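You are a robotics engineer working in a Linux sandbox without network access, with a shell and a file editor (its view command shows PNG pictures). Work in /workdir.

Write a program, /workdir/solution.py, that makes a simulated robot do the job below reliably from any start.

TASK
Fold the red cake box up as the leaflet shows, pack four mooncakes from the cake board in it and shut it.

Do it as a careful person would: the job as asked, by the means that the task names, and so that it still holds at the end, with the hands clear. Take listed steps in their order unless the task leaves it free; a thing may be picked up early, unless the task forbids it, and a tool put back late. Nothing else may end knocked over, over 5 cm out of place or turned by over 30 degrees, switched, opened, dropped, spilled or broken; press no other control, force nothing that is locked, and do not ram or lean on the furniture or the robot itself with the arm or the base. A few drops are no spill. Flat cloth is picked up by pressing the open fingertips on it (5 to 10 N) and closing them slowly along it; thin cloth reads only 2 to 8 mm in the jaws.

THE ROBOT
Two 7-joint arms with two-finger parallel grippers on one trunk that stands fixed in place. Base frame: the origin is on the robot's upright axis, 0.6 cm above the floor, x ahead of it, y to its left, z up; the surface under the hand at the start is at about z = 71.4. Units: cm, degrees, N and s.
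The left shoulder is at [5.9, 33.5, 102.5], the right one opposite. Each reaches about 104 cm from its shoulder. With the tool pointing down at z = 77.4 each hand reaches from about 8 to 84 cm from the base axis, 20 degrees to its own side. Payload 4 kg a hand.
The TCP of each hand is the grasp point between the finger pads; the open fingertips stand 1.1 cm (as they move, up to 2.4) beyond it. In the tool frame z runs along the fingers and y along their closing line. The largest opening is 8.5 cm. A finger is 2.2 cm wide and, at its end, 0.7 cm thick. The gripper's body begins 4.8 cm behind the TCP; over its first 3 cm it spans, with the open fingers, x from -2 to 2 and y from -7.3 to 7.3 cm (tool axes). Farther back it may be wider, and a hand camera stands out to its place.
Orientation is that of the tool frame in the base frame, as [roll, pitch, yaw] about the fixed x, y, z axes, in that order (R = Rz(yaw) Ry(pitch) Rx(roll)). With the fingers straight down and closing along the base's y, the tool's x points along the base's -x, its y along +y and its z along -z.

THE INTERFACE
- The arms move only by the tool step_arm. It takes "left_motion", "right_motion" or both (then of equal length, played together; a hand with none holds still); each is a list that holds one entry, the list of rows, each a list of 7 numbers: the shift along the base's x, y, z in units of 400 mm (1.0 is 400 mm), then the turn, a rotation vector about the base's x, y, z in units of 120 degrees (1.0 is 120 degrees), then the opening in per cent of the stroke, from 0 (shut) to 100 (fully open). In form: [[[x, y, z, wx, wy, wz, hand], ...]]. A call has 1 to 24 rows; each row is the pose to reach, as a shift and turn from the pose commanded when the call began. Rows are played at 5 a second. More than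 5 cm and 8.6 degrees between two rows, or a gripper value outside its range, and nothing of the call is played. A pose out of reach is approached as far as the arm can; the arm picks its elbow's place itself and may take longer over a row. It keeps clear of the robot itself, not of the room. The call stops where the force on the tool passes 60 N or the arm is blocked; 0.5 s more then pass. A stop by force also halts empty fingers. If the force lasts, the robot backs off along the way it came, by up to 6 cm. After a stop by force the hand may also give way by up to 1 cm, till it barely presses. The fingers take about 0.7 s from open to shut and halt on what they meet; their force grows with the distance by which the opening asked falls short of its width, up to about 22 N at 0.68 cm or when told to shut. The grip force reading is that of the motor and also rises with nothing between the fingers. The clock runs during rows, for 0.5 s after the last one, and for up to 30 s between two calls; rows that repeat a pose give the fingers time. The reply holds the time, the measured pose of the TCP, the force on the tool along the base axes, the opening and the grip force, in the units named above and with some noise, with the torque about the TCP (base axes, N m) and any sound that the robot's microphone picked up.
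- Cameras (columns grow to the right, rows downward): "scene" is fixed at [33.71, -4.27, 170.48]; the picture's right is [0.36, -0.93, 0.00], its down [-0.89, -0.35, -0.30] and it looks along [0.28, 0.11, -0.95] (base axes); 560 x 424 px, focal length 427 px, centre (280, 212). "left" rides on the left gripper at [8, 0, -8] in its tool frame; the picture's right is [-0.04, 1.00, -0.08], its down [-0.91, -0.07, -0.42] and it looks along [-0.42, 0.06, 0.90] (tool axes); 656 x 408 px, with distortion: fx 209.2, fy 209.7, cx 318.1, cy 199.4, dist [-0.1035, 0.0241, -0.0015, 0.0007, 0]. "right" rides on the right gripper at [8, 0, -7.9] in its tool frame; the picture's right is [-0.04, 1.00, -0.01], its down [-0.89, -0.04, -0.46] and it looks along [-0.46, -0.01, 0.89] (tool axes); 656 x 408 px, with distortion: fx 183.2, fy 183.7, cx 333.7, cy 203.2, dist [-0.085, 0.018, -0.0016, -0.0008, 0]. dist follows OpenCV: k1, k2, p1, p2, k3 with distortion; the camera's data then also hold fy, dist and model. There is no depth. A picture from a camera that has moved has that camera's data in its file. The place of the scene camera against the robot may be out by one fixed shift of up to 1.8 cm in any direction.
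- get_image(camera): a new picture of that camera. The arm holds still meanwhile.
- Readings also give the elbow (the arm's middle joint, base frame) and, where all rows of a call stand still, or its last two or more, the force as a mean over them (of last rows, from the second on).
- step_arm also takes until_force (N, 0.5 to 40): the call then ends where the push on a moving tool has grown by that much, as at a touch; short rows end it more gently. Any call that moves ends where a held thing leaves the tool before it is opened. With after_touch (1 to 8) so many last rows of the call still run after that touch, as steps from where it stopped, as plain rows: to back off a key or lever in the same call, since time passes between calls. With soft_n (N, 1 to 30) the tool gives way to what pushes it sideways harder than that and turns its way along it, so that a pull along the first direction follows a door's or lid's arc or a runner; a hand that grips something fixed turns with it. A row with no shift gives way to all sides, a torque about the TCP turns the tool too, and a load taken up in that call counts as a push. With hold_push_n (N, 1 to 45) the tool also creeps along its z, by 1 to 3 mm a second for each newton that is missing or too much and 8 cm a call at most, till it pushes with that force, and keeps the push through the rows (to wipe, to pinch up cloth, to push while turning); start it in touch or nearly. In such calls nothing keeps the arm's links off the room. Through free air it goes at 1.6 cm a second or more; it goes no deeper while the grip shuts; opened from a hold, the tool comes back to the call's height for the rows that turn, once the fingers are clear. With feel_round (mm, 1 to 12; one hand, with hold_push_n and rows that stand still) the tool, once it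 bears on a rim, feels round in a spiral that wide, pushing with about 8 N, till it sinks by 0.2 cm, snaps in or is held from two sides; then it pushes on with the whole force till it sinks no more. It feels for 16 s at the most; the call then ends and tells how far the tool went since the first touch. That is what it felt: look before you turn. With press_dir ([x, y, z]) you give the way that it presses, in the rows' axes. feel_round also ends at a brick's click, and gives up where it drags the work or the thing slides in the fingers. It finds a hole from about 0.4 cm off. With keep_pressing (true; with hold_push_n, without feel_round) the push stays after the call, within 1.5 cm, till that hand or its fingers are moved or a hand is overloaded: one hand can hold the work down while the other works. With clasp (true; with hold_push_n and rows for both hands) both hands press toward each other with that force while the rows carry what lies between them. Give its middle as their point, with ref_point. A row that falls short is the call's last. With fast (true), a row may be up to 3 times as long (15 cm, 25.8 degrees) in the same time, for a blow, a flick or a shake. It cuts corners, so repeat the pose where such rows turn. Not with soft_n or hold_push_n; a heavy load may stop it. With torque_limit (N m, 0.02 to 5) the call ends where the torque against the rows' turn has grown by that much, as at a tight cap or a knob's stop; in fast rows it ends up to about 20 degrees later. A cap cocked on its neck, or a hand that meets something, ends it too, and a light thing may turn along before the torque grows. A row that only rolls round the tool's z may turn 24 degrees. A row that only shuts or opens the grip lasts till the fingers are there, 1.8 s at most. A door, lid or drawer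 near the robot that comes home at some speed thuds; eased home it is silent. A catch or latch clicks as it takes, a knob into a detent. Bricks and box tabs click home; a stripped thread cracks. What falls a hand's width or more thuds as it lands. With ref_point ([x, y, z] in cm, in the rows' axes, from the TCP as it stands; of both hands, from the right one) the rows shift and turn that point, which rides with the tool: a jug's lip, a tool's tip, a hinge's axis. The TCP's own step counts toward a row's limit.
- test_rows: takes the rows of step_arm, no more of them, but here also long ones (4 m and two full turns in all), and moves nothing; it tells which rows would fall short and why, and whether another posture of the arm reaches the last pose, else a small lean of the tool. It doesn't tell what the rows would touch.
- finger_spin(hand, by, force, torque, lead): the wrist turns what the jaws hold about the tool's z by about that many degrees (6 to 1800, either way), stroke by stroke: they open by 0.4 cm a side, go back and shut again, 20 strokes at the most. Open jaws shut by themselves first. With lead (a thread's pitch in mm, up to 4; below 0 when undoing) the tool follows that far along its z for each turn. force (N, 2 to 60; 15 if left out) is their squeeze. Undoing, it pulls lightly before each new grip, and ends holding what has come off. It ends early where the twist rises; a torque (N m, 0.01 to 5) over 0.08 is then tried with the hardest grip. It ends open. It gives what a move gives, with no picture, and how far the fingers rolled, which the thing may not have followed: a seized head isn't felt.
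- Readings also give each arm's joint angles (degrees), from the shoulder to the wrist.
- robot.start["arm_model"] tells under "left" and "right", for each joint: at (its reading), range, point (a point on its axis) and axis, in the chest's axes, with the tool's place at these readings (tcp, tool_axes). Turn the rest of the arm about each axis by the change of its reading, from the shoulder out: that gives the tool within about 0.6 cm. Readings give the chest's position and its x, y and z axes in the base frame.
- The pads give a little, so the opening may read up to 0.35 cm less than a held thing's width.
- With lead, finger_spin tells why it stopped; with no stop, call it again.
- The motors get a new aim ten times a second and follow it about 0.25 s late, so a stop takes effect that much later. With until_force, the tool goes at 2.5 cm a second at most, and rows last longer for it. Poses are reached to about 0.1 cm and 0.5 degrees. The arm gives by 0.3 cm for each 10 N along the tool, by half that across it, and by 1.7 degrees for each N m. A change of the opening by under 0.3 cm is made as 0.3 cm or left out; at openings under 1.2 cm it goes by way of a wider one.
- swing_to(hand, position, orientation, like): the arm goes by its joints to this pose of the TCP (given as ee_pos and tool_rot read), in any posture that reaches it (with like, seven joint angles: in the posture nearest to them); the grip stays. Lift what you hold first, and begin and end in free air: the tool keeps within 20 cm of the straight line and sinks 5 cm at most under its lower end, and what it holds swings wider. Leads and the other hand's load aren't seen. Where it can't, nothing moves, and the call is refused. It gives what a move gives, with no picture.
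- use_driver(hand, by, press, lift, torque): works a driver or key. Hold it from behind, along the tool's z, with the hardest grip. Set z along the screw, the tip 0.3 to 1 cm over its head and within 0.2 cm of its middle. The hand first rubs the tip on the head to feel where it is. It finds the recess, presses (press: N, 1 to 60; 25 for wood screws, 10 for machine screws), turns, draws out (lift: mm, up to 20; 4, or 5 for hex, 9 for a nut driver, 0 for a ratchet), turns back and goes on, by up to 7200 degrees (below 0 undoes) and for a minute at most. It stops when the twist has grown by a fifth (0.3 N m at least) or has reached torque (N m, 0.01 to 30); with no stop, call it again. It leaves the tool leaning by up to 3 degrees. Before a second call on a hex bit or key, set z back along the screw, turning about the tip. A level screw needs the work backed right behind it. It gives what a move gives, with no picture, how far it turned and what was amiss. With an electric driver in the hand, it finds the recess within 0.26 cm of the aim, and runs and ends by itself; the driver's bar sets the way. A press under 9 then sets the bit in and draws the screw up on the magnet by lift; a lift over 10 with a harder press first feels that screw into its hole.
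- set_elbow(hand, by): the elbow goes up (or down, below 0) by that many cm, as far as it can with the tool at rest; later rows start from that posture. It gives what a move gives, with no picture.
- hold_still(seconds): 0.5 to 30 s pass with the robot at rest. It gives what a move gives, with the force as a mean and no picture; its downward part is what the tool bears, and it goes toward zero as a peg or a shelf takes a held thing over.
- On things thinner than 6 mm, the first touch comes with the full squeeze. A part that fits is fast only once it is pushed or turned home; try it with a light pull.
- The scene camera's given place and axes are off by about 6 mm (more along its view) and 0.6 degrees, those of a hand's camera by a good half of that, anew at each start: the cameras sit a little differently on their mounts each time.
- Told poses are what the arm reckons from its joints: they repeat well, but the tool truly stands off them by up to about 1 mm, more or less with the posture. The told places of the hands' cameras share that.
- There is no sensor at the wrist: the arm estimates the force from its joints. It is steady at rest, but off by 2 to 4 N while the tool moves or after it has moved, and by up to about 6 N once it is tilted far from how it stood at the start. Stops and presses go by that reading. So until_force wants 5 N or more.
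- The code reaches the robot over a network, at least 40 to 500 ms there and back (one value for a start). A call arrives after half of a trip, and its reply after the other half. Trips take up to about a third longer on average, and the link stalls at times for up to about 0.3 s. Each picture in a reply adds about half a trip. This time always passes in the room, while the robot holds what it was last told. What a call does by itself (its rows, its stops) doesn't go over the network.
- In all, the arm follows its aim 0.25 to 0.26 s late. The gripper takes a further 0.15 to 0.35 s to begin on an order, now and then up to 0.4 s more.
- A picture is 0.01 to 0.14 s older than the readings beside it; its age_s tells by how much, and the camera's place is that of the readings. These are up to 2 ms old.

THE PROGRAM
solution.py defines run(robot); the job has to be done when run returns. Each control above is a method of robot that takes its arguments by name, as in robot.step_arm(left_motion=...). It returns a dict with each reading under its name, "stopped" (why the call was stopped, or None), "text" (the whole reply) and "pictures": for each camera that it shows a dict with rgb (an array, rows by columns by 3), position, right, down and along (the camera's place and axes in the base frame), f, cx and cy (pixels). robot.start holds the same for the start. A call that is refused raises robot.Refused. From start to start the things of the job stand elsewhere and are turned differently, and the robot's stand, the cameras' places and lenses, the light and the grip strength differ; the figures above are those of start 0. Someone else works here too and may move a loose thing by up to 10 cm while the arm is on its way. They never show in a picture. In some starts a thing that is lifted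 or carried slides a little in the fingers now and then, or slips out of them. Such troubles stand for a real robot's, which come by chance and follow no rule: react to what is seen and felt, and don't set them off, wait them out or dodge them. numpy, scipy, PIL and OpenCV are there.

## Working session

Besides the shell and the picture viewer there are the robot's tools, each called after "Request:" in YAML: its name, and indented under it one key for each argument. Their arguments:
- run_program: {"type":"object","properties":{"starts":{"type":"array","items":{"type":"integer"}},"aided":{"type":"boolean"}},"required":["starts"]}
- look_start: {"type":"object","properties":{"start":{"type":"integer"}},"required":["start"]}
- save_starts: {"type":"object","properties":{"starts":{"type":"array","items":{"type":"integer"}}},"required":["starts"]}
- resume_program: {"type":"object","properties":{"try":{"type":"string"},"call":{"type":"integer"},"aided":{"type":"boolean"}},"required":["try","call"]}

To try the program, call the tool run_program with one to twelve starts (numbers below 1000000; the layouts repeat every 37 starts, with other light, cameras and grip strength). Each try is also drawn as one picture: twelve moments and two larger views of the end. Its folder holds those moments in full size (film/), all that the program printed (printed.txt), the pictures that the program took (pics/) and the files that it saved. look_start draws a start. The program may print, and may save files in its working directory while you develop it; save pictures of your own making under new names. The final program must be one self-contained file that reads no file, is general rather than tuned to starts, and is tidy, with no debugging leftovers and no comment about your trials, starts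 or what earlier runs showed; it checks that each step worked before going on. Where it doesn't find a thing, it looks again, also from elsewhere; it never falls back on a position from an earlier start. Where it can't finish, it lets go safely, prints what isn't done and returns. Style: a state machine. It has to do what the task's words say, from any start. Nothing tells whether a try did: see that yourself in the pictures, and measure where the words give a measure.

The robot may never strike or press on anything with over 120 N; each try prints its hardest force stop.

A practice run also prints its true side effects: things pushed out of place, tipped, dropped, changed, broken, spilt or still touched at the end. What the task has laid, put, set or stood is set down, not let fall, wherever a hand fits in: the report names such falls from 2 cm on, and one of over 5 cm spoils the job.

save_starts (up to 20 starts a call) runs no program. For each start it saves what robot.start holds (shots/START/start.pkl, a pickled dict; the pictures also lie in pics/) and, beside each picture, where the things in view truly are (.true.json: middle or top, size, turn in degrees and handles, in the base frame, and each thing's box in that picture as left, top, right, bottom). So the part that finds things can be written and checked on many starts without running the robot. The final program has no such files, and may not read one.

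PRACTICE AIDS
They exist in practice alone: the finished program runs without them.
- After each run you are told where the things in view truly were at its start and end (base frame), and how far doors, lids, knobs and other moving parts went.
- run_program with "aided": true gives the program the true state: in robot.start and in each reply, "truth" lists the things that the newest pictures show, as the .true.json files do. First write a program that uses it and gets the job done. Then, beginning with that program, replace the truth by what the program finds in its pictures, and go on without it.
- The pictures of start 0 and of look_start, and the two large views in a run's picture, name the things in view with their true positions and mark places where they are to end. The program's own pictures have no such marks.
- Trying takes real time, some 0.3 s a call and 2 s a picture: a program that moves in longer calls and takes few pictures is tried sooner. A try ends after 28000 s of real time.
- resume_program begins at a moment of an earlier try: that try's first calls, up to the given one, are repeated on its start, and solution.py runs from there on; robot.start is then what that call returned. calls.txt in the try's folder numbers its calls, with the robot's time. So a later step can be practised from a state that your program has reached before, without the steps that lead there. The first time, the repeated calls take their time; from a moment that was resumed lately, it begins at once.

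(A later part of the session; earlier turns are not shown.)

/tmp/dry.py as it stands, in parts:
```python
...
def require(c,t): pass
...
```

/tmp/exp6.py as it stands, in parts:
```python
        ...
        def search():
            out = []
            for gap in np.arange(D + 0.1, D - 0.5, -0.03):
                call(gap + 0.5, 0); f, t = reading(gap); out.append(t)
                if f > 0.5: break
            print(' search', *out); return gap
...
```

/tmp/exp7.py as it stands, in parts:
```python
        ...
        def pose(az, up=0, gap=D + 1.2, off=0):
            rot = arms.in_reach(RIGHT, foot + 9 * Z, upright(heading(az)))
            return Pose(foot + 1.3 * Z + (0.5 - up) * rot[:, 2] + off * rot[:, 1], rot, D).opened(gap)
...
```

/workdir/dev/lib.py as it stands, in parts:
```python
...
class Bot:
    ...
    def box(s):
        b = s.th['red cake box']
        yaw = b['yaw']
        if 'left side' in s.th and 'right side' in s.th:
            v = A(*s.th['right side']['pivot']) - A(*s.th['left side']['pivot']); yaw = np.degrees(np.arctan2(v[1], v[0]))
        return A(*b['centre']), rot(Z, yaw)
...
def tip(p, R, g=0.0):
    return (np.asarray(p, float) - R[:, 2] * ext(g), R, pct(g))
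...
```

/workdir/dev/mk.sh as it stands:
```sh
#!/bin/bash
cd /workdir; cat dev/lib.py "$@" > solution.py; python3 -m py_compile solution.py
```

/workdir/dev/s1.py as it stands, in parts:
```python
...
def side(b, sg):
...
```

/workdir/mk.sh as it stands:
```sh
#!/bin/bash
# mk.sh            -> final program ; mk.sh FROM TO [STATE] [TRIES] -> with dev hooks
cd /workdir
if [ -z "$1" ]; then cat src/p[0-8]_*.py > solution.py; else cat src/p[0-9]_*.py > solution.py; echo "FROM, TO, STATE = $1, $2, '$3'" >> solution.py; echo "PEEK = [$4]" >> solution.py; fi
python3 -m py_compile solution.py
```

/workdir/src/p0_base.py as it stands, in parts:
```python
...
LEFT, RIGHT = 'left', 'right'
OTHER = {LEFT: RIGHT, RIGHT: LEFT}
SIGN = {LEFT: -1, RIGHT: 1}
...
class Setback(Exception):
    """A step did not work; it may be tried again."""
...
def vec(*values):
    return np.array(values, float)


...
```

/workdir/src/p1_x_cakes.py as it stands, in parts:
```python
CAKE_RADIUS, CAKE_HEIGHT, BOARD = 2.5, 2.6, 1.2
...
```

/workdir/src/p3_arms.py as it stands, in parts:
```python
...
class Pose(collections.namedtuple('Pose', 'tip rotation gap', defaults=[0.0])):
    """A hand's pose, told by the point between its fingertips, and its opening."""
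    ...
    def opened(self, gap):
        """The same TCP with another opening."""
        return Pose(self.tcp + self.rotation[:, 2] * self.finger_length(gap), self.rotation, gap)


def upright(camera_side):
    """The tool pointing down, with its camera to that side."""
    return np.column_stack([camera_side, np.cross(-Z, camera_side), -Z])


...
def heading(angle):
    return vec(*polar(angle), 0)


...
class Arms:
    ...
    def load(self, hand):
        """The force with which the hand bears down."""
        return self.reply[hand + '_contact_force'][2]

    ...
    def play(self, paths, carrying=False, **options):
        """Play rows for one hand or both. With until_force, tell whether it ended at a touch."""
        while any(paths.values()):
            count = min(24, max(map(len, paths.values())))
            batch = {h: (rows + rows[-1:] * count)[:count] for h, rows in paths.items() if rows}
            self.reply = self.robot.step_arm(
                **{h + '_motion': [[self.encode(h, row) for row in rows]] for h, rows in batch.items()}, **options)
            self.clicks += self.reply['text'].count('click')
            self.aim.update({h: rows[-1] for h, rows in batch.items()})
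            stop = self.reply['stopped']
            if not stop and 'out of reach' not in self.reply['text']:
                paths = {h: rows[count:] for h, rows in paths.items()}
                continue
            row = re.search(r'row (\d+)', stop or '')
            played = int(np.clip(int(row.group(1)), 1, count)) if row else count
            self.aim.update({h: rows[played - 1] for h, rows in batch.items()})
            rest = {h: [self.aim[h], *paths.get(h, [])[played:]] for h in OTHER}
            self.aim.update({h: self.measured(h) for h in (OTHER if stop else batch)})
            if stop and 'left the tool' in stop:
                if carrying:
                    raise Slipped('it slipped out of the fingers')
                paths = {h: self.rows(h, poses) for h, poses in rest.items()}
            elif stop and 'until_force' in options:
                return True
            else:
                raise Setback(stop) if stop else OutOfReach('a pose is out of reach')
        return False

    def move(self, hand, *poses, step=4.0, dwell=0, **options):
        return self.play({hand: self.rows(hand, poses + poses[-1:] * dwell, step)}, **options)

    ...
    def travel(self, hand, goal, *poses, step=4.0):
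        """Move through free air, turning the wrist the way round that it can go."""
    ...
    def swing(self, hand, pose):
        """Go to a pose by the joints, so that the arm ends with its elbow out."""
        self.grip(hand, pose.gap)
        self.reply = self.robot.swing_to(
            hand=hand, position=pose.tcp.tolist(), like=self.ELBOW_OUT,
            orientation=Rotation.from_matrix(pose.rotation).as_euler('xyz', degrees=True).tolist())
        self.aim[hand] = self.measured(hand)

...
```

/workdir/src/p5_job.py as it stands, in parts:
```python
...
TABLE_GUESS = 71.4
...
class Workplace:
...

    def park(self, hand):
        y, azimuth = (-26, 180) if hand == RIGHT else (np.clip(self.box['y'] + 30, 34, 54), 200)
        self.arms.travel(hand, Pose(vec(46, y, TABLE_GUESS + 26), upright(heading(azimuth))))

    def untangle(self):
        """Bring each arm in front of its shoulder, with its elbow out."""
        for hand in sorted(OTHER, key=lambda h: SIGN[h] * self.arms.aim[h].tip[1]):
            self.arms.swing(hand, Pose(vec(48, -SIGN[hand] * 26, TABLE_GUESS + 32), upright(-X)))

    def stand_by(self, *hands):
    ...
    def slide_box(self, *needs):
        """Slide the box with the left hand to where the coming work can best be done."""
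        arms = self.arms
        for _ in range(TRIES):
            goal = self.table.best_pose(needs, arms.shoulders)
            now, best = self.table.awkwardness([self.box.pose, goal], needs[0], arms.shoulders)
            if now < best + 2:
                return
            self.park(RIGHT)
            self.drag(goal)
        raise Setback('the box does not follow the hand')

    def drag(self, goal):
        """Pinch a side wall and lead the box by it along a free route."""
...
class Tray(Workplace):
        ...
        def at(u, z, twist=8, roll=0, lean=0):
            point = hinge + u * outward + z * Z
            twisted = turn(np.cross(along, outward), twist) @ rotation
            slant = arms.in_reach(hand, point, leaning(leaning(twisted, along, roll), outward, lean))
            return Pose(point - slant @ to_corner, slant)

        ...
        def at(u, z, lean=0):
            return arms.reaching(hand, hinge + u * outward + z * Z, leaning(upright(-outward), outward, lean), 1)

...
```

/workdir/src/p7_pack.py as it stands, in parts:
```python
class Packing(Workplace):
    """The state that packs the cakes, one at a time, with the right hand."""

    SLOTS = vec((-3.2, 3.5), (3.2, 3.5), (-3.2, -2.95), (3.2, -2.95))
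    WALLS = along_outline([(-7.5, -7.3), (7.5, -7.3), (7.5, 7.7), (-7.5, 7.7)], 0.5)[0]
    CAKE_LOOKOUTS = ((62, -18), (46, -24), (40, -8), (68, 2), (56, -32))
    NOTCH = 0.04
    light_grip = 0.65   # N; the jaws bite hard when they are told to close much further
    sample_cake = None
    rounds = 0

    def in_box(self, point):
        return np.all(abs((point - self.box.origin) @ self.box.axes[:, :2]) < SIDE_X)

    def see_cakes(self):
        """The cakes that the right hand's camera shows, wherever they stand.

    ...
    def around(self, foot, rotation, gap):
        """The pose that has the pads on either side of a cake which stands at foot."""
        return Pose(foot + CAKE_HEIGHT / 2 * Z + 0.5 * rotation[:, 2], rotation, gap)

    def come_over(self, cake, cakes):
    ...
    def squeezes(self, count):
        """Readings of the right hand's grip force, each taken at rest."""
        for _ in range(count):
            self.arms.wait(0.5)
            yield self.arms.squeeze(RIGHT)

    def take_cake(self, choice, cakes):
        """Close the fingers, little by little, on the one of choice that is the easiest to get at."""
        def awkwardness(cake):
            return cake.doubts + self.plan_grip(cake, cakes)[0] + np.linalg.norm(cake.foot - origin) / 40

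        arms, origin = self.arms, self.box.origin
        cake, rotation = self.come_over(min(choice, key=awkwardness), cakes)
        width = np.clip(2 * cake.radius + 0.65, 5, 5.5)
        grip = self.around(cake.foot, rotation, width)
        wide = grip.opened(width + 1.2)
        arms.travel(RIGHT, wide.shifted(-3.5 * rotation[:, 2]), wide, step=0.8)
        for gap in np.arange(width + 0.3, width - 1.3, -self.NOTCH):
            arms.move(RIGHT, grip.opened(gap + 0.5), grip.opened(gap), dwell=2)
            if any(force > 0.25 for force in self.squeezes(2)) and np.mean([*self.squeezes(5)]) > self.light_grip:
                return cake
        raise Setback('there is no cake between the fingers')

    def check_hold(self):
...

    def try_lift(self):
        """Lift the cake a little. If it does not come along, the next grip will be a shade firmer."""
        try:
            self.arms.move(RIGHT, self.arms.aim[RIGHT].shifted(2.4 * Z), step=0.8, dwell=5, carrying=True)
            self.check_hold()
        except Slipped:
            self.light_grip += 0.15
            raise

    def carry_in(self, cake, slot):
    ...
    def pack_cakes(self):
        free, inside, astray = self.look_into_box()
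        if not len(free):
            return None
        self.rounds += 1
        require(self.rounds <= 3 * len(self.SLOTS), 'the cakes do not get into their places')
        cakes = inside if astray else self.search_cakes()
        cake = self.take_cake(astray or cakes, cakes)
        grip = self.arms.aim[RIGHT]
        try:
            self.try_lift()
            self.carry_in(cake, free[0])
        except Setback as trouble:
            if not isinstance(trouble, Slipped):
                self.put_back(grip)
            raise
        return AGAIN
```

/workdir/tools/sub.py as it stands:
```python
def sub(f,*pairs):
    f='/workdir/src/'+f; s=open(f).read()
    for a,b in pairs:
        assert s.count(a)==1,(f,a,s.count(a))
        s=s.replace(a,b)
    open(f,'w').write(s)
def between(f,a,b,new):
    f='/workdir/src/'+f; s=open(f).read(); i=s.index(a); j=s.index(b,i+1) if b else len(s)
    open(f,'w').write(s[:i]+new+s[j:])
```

```bash
cd /workdir && cat > /tmp/e.py <<'E'
exec(open('tools/sub.py').read())
sub('p7_pack.py',
("""    NOTCH = 0.04
    light_grip = 0.65   # N; the jaws bite hard when they are told to close much further
""", """    NOTCH = 0.04
    LIGHT_GRIP, FIRM_GRIP = 0.65, 2.5   # N
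"""),
('''        """The pose that has the pads on either side of a cake which stands at foot."""
        return Pose(foot + CAKE_HEIGHT / 2 * Z + 0.5 * rotation[:, 2], rotation, gap)
''', '''        """The pose that has the pads beside a cake which stands at foot; leaning fingers stay higher."""
        height = CAKE_HEIGHT / 2 + abs(rotation[2, :2]) @ (0.6, 0.8)
        return Pose(foot + height * Z + 0.5 * rotation[:, 2], rotation, gap)
'''),
('''    def take_cake(self, choice, cakes):
        """Close the fingers, little by little, on the one of choice that is the easiest to get at."""
''', '''    def touch(self):
        """The right hand's grip force, or 0 where it is too faint to tell."""
        force = np.mean([*self.squeezes(5)]) if any(force > 0.25 for force in self.squeezes(2)) else 0
        return force if force > 0.33 else 0

    def take_cake(self, choice, cakes):
        """Close the fingers, little by little, on the handiest cake of choice, till they can lift it.

        A soft cake gives way rather than push back, so two faint touches count as one light grip.
        """
'''),
('''        for gap in np.arange(width + 0.3, width - 1.3, -self.NOTCH):
            arms.move(RIGHT, grip.opened(gap + 0.5), grip.opened(gap), dwell=2)
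            if any(force > 0.25 for force in self.squeezes(2)) and np.mean([*self.squeezes(5)]) > self.light_grip:
                return cake
        raise Setback('there is no cake between the fingers')
''', '''        felt = 0
        for gap in np.arange(width + 0.3, width - 1.3, -self.NOTCH):
            arms.move(RIGHT, grip.opened(gap + 0.5), grip.opened(gap), dwell=2)
            force = self.touch()
            felt += force
            if force and felt > self.LIGHT_GRIP:
                if self.comes_along():
                    return cake, grip.opened(gap)
                require(force < self.FIRM_GRIP, 'the cake slips out of a firm grip')
                arms.grip(RIGHT, wide.gap, dwell=4)
                arms.travel(RIGHT, wide, step=0.8)
        raise Setback('there is no cake between the fingers')
'''),
('''    def try_lift(self):
        """Lift the cake a little. If it does not come along, the next grip will be a shade firmer."""
''', '''    def comes_along(self):
        """Lift the hand a little and tell whether the cake is still in it."""
'''),
('''            self.light_grip += 0.15
            raise
''', '''            return False
        return True
'''),
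('''        cake = self.take_cake(astray or cakes, cakes)
        grip = self.arms.aim[RIGHT]
        try:
            self.try_lift()
''', '''        cake, grip = self.take_cake(astray or cakes, cakes)
        try:
'''))
E
python3 /tmp/e.py && ./mk.sh 0 20 && for s in 145 147 142 143; do grep "^=== 1[89]" runs/092_start$s/printed.txt | head -2; done; grep -n "blocked" -B3 -A3 runs/085_start143/printed.txt | cut -c1-300 | head -20; ls runs/085_start143; grep -n -i "block\|stop" runs/085_start143/calls.txt | cut -c1-250
```

```text
=== 18 bring the box to the cakes (after call 367)
=== 19 pack the cakes (after call 380)
=== 18 bring the box to the cakes (after call 345)
=== 19 pack the cakes (after call 358)
=== 18 bring the box to the cakes (after call 343)
=== 19 pack the cakes (after call 356)
=== 18 bring the box to the cakes (after call 320)
=== 19 pack the cakes (after call 333)
1-Setback at "fold one side up": the left side is not up
2:Setback at "bring the box to the cakes": stopped in row 7 (right hand): the arm was blocked (upper arm on something outside); the commanded pose is now the measured one
3-The box is folded, packed and shut.
calls.txt
film
film.png
pics
printed.txt
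solution.py
```

```bash
cd /workdir && n=$(grep -n "^=== 18" runs/092_start143/printed.txt | head -1 | cut -d: -f1); sed -n "$((n-8)),$((n+14))p" runs/092_start143/printed.txt | sed 's/  */ /g; s/\[ /[/g; s/ \]/]/g' | cut -c1-200; echo; echo "min elbow y of right arm per run:"; for d in runs/092_*; do python3 - $d <<'E'
import sys,re
st=None;best=[]
for l in open(sys.argv[1]+'/printed.txt'):
    if l.startswith('==='): st=l.split()[1]
    m=re.search(r'\.\[(\d+)\] r .* el \[\s*(\S+)\s+(\S+)\s+(\S+)\]',l)
    if m: best.append((int(m.group(3)),int(m.group(4)),st))
print(sys.argv[1],sorted(set(best))[:5])
E
done
```

```text
 .[312] l [-1.1 21.1 16.2] give [-0.07 0.06 0.15] gap 0.32 41.5 F [-3 2 1] # q [-10 47 -30 69 10 56 77] el [36 39 131]
 .[313] l [-0.9 20.1 16.] give [0.08 -0.05 0.08] gap 1.99 0.3 F [2 2 0] # q [-11 46 -30 71 10 54 76] el [36 39 132]
 .[314] l [-15. 11.1 22.5] give [0.05 0.06 0.05] gap 1.99 0.1 F [-2 0 -1] # q [-33 33 -35 85 3 58 92] el [24 46 138]
 .[315] r [0.9 -0.2 0.9] give [0.13 -0.01 -0.] gap 0.0 36.9 F [0 2 3] # q [19 64 -44 80 36 32 117] el [42 -22 121]
 .[316] r [1. -0.3 12.] give [0.17 -0.1 -0.04] gap 0.0 35.9 F [0 2 2] # q [17 56 -50 77 31 44 118] el [39 -24 127]
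 .[317] l [-20. -0.4 17.1] give [0.02 0.12 0.06] gap 0.0 38.1 F [2 0 -2] # q [-43 33 -53 101 30 60 160] el [22 49 138]
 .[318] r [20. -1.5 17.] give [-0.01 -0.06 -0.] gap 0.0 36.8 F [0 1 2] # q [13 43 -45 80 31 70 119] el [34 -27 133]
 [320] look lr [48.5 18.7 -88.4] err [-0.14 -0.03] 0.1 ag [0.86 0.94] ba=35/nan fl=59/nan 
=== 18 bring the box to the cakes (after call 320)
 .[321] r [44.7 -3.8 24.9] give [0.08 -0.12 -0.09] gap 0.0 36.3 F [-1 1 1] # q [-29 25 -55 96 22 71 149] el [21 -42 141]
 .[322] l [-20. -0.4 17.] give [0.04 0.06 0.02] gap 0.0 38.1 F [-1 1 0] # q [-43 33 -53 102 30 60 159] el [22 49 138]
 [323] look l [48.5 18.7 -88.4] err [-0.09 0.03] 0.2 ag [0.89] 
 .[324] l [-7.7 0. 1.6] give [-0.03 0.05 0.01] gap 3.48 0.0 F [0 1 -1] # q [-16 47 -38 109 44 40 130] el [35 42 131]
 .[325] l [-7.6 0.1 1.6] give [-0.01 0.07 0.01] gap 0.29 41.9 F [1 2 -1] # q [-16 47 -38 109 44 40 130] el [35 42 131]
 .[326] l [-2. -2.6 1.8] give [0.01 0.01 0.02] gap 0.29 41.8 F [-1 1 -1] # q [-8 46 -37 111 44 38 122] el [36 38 132]
 .[327] l [-2. -2.6 1.6] give [-0. 0.02 0.] gap 3.48 0.1 F [1 0 0] # q [-8 46 -37 111 44 38 121] el [36 38 132]
 .[328] l [-2. -2.5 4.] give [0.04 0.07 0.01] gap 3.48 0.1 F [1 0 -2] # q [-9 44 -39 110 42 41 123] el [34 38 133]
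 .[329] l [-2. -2.6 12.1] give [0.01 0.03 0.07] gap 3.48 0.1 F [0 1 -3] # q [-14 36 -47 106 33 53 130] el [30 40 137]
 .[330] l [-20. -0.6 17.1] give [-0.01 0.09 0.11] gap 0.0 37.8 F [1 2 -1] # q [-38 29 -53 107 28 58 153] el [22 46 139]
 .[331] r [20. -1.5 17.] give [0.02 -0.1 -0.03] gap 0.0 36.5 F [0 0 1] # q [5 37 -48 92 30 64 120] el [31 -32 136]
 [333] look lr [46. 13.1 -88.1] err [-0.11 -0.05] 0.4 ag [0.86 0.91] 
=== 19 pack the cakes (after call 333)
 .[334] l [-30. 1. 25.1] give [-0.03 0.05 0.05] gap 0.0 38.3 F [0 2 -1] # q [-50 25 -51 94 20 71 154] el [16 47 141]

min elbow y of right arm per run:
runs/092_start141 [(-40, 142, '2'), (-39, 142, '4'), (-38, 116, '16'), (-37, 136, '11'), (-37, 136, '5')]
runs/092_start142 [(-40, 141, '2'), (-39, 141, '19'), (-38, 139, '0'), (-38, 142, '10'), (-38, 142, '13')]
runs/092_start143 [(-42, 141, '18'), (-41, 141, '0'), (-40, 141, '2'), (-39, 141, '19'), (-39, 142, '4')]
runs/092_start145 [(-40, 140, '0'), (-40, 141, '13'), (-40, 141, '2'), (-40, 142, '18'), (-39, 142, '10')]
runs/092_start147 [(-43, 139, '19'), (-42, 139, '19'), (-41, 141, '2'), (-40, 140, '19'), (-40, 141, '13')]
runs/092_start148 [(-44, 136, '0'), (-40, 142, '13'), (-40, 142, '2'), (-39, 142, '18'), (-38, 142, '10')]
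```

View /workdir/runs/085_start143/film.png

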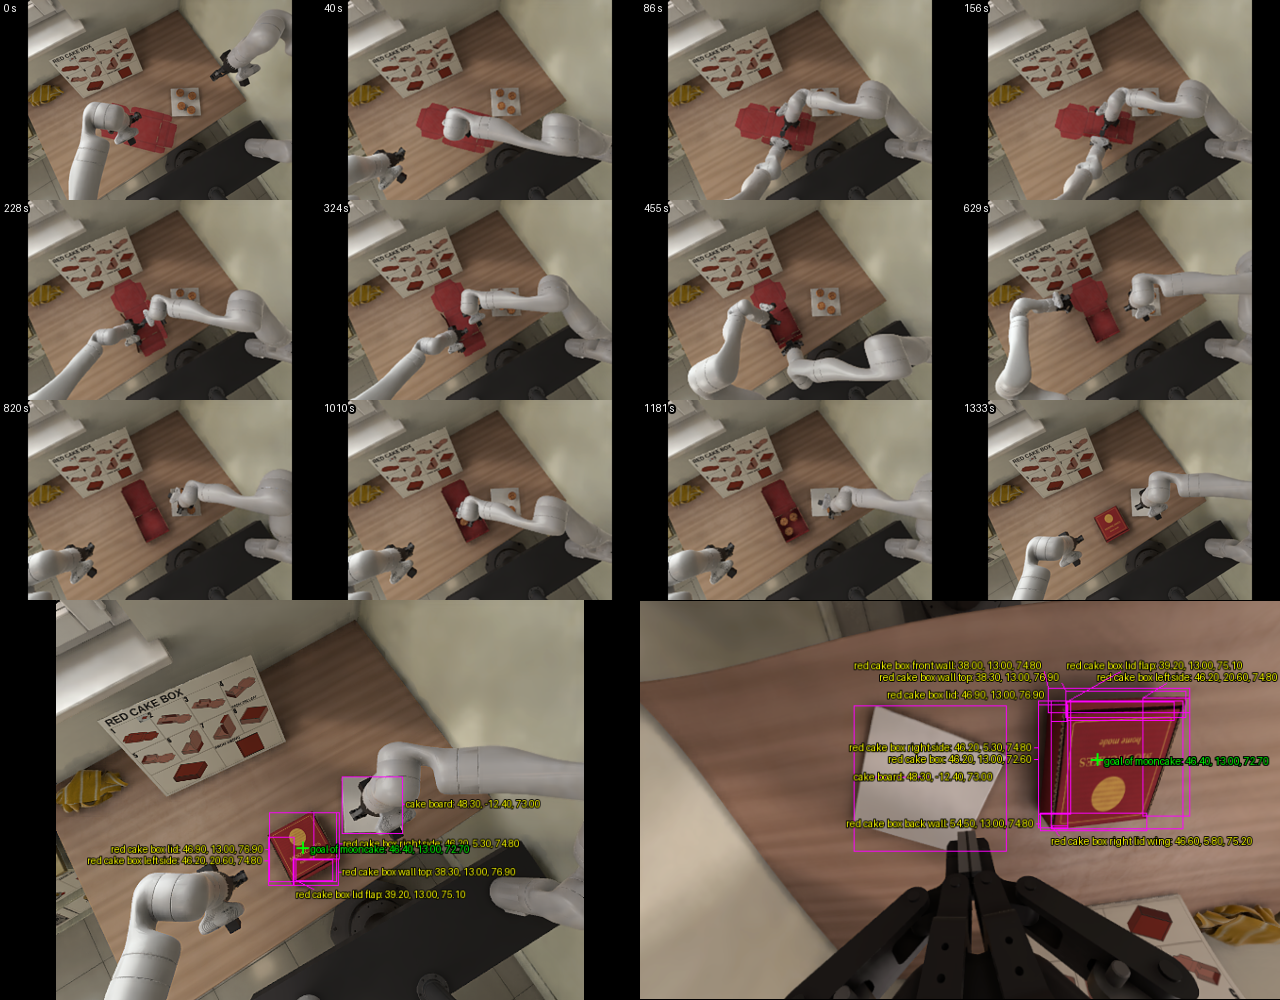

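```bash
cd /workdir && head -3 runs/085_start143/calls.txt | cut -c1-200; sed -n 335,375p runs/085_start143/calls.txt | cut -c1-100 | tr '\n' ';'; echo; grep -l "something outside" runs/*/printed.txt | tr '\n' ' '; grep -h "something outside" runs/*/printed.txt | sed 's/.*blocked/blocked/' | cut -c1-60 | sort | uniq -c
```

```text
1 2.1 s step_arm
2 3.4 s swing_to
3 5.8 s step_arm
335 756.8 s step_arm;336 759.6 s step_arm;337 760.8 s step_arm;338 762.9 s step_arm;339 763.3 s get_image;340 766.9 s step_arm;341 768.8 s step_arm;342 771.2 s step_arm;343 773.0 s step_arm;344 774.6 s step_arm;345 776.3 s step_arm;346 778.8 s step_arm;347 781.5 s step_arm;348 781.9 s get_image;349 782.4 s get_image;350 784.4 s step_arm;351 784.8 s get_image;352 787.7 s step_arm;353 788.0 s get_image;354 794.1 s step_arm;355 794.4 s get_image;356 796.1 s step_arm;357 796.4 s get_image;358 798.8 s step_arm;359 800.4 s step_arm;360 801.8 s hold_still;361 803.1 s hold_still;362 805.5 s step_arm;363 806.8 s hold_still;364 808.1 s hold_still;365 810.3 s step_arm;366 811.7 s hold_still;367 813.0 s hold_still;368 815.3 s step_arm;369 816.6 s hold_still;370 817.9 s hold_still;371 819.9 s step_arm;372 821.2 s hold_still;373 822.5 s hold_still;374 824.8 s step_arm;375 826.0 s hold_still;
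runs/003_start0/printed.txt runs/085_start143/printed.txt runs/090_start147/printed.txt       2 blocked (hand on something outside); the commanded pose is n
      2 blocked (upper arm on something outside); the commanded pose
```

```bash
cd /workdir && python3 - <<'E'
import pickle,glob,json,numpy as np,cv2,os
rows=[];ims=[]
for s in range(37):
    p=f'shots/{s}/start.pkl'
    if not os.path.exists(p): continue
    d=pickle.load(open(p,'rb'))
    rows.append((s,*d['left_ee_pos'],*d['right_ee_pos'],*d['right_elbow']))
    c=d['pictures']['scene']; im=np.array(c['rgb'])[:,:,::-1].copy()
    def pr(P):
        v=np.array(P)-c['position']; z=v@c['along']; return int(c['cx']+c['f']*(v@c['right'])/z),int(c['cy']+c['f']*(v@c['down'])/z)
    for y,col in ((-40,(0,0,255)),(-50,(0,255,0))): cv2.line(im,pr((20,y,72)),pr((70,y,72)),col,2)
    cv2.putText(im,str(s),(5,40),0,1.4,(0,255,255),3)
    ims.append(cv2.resize(im,(224,170),interpolation=cv2.INTER_AREA))
r=np.array(rows); np.set_printoptions(precision=0,suppress=True,linewidth=200)
print(len(r)); print('left y',np.sort(r[:,2])); print('right y',np.sort(r[:,5])); print('right elbow y',np.sort(r[:,8]))
while len(ims)%7: ims.append(ims[0]*0)
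cv2.imwrite('v/a.png',np.vstack([np.hstack(ims[i:i+7]) for i in range(0,len(ims),7)]))
E
```

```text
37
left y [-2.  3.  5.  5.  5.  6.  8.  8. 10. 12. 12. 12. 14. 15. 16. 16. 16. 16. 16. 17. 18. 19. 19. 20. 20. 21. 21. 21. 21. 23. 23. 24. 24. 25. 25. 28. 28.]
right y [-55. -54. -48. -39. -38. -38. -37. -37. -36. -34. -30. -30. -29. -29. -27. -27. -27. -27. -26. -25. -25. -25. -24. -23. -23. -22. -21. -21. -20. -19. -19. -18. -18. -16. -15. -14. -10.]
right elbow y [-47. -46. -45. -45. -44. -44. -42. -42. -42. -41. -41. -41. -41. -41. -41. -40. -40. -40. -39. -38. -36. -36. -36. -35. -35. -34. -34. -34. -30. -30. -25. -21. -21. -20. -20. -20. -18.]
```

View /workdir/v/a.png

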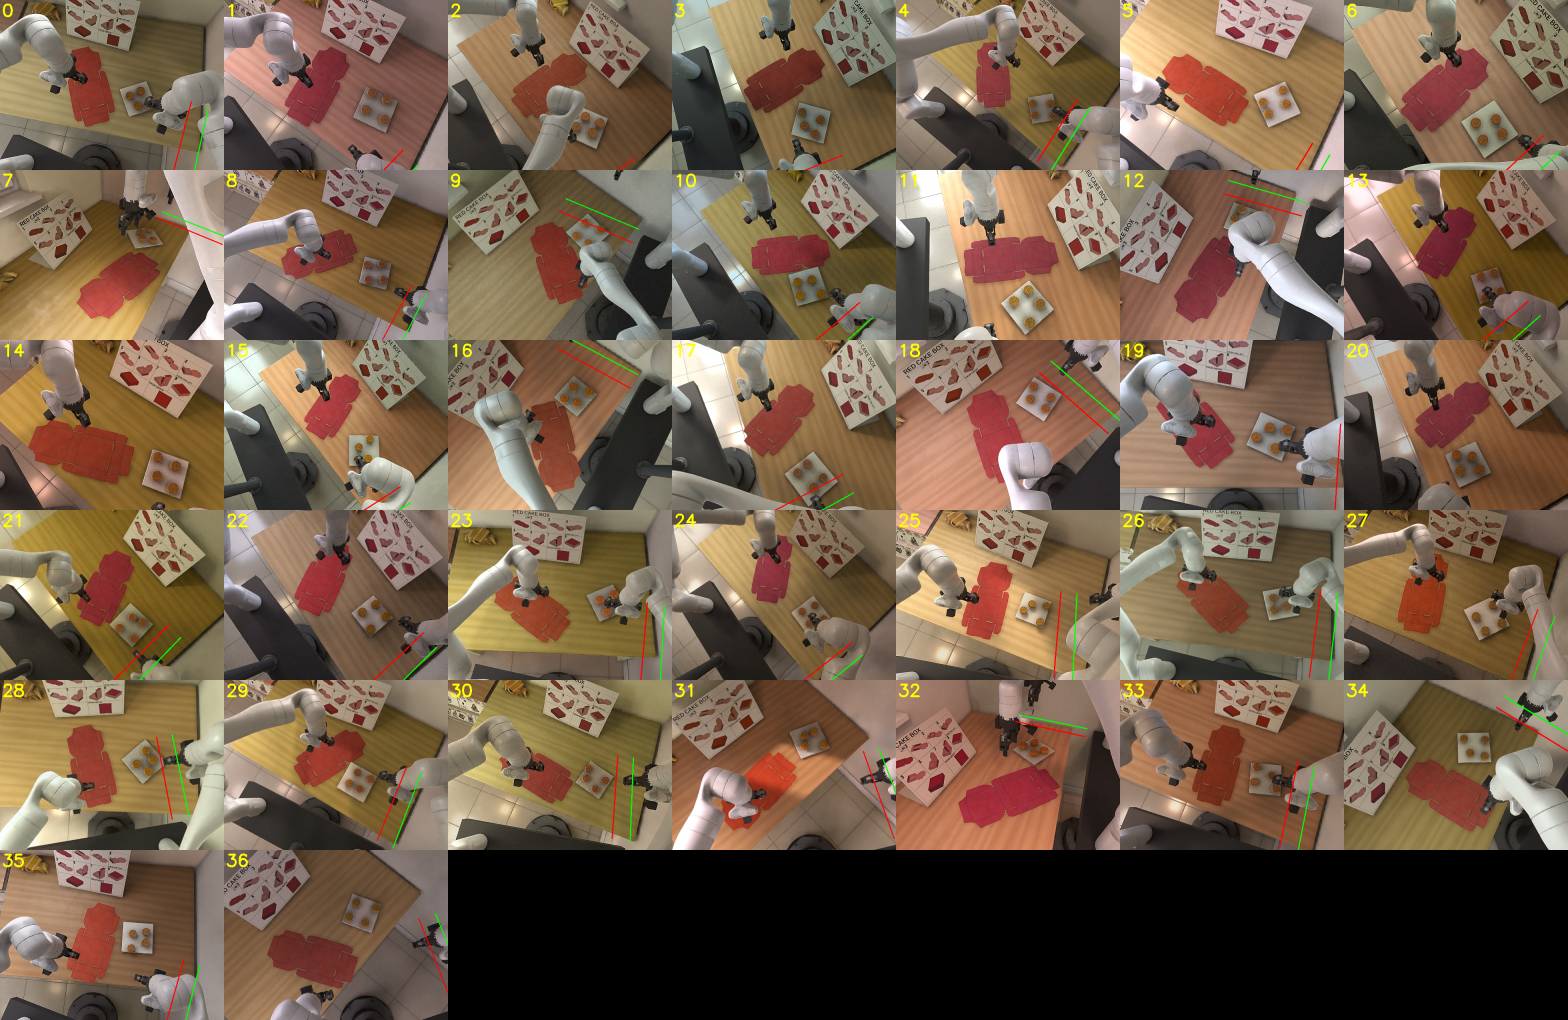

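```bash
cd /workdir && cat > /tmp/e.py <<'E'
exec(open('tools/sub.py').read())
sub('p5_job.py',
('''    def park(self, hand):
        y, azimuth = (-26, 180) if hand == RIGHT else (np.clip(self.box['y'] + 30, 34, 54), 200)
        self.arms.travel(hand, Pose(vec(46, y, TABLE_GUESS + 26), upright(heading(azimuth))))
''', '''    def park(self, hand, *goals):
        """Take a hand away from the box and its goals; the right elbow has little room to that side."""
        y = min(pose[1] for pose in (self.box.pose, *goals))
        x, y, azimuth = (50, np.clip(y - 28, -26, -18), 180) if hand == RIGHT else (46, np.clip(y + 30, 34, 54), 200)
        self.arms.travel(hand, Pose(vec(x, y, TABLE_GUESS + 26), upright(heading(azimuth))))
'''),
('''        for hand in sorted(OTHER, key=lambda h: SIGN[h] * self.arms.aim[h].tip[1]):
            self.arms.swing(hand, Pose(vec(48, -SIGN[hand] * 26, TABLE_GUESS + 32), upright(-X)))
''', '''        for hand in sorted(OTHER, key=lambda h: -SIGN[h] * self.arms.aim[h].tip[1]):
            self.arms.swing(hand, Pose(vec(50, -SIGN[hand] * 21, TABLE_GUESS + 32), upright(-X)))
'''),
('''            self.park(RIGHT)
            self.drag(goal)
''', '''            self.park(RIGHT, goal)
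            self.drag(goal)
'''))
sub('p7_pack.py',
("((62, -18), (46, -24), (40, -8), (68, 2), (56, -32))", "((62, -18), (50, -20), (70, -6), (42, -6), (62, -28))"))
E
python3 /tmp/e.py && ./mk.sh 0 20
```

```text
(no output)
```

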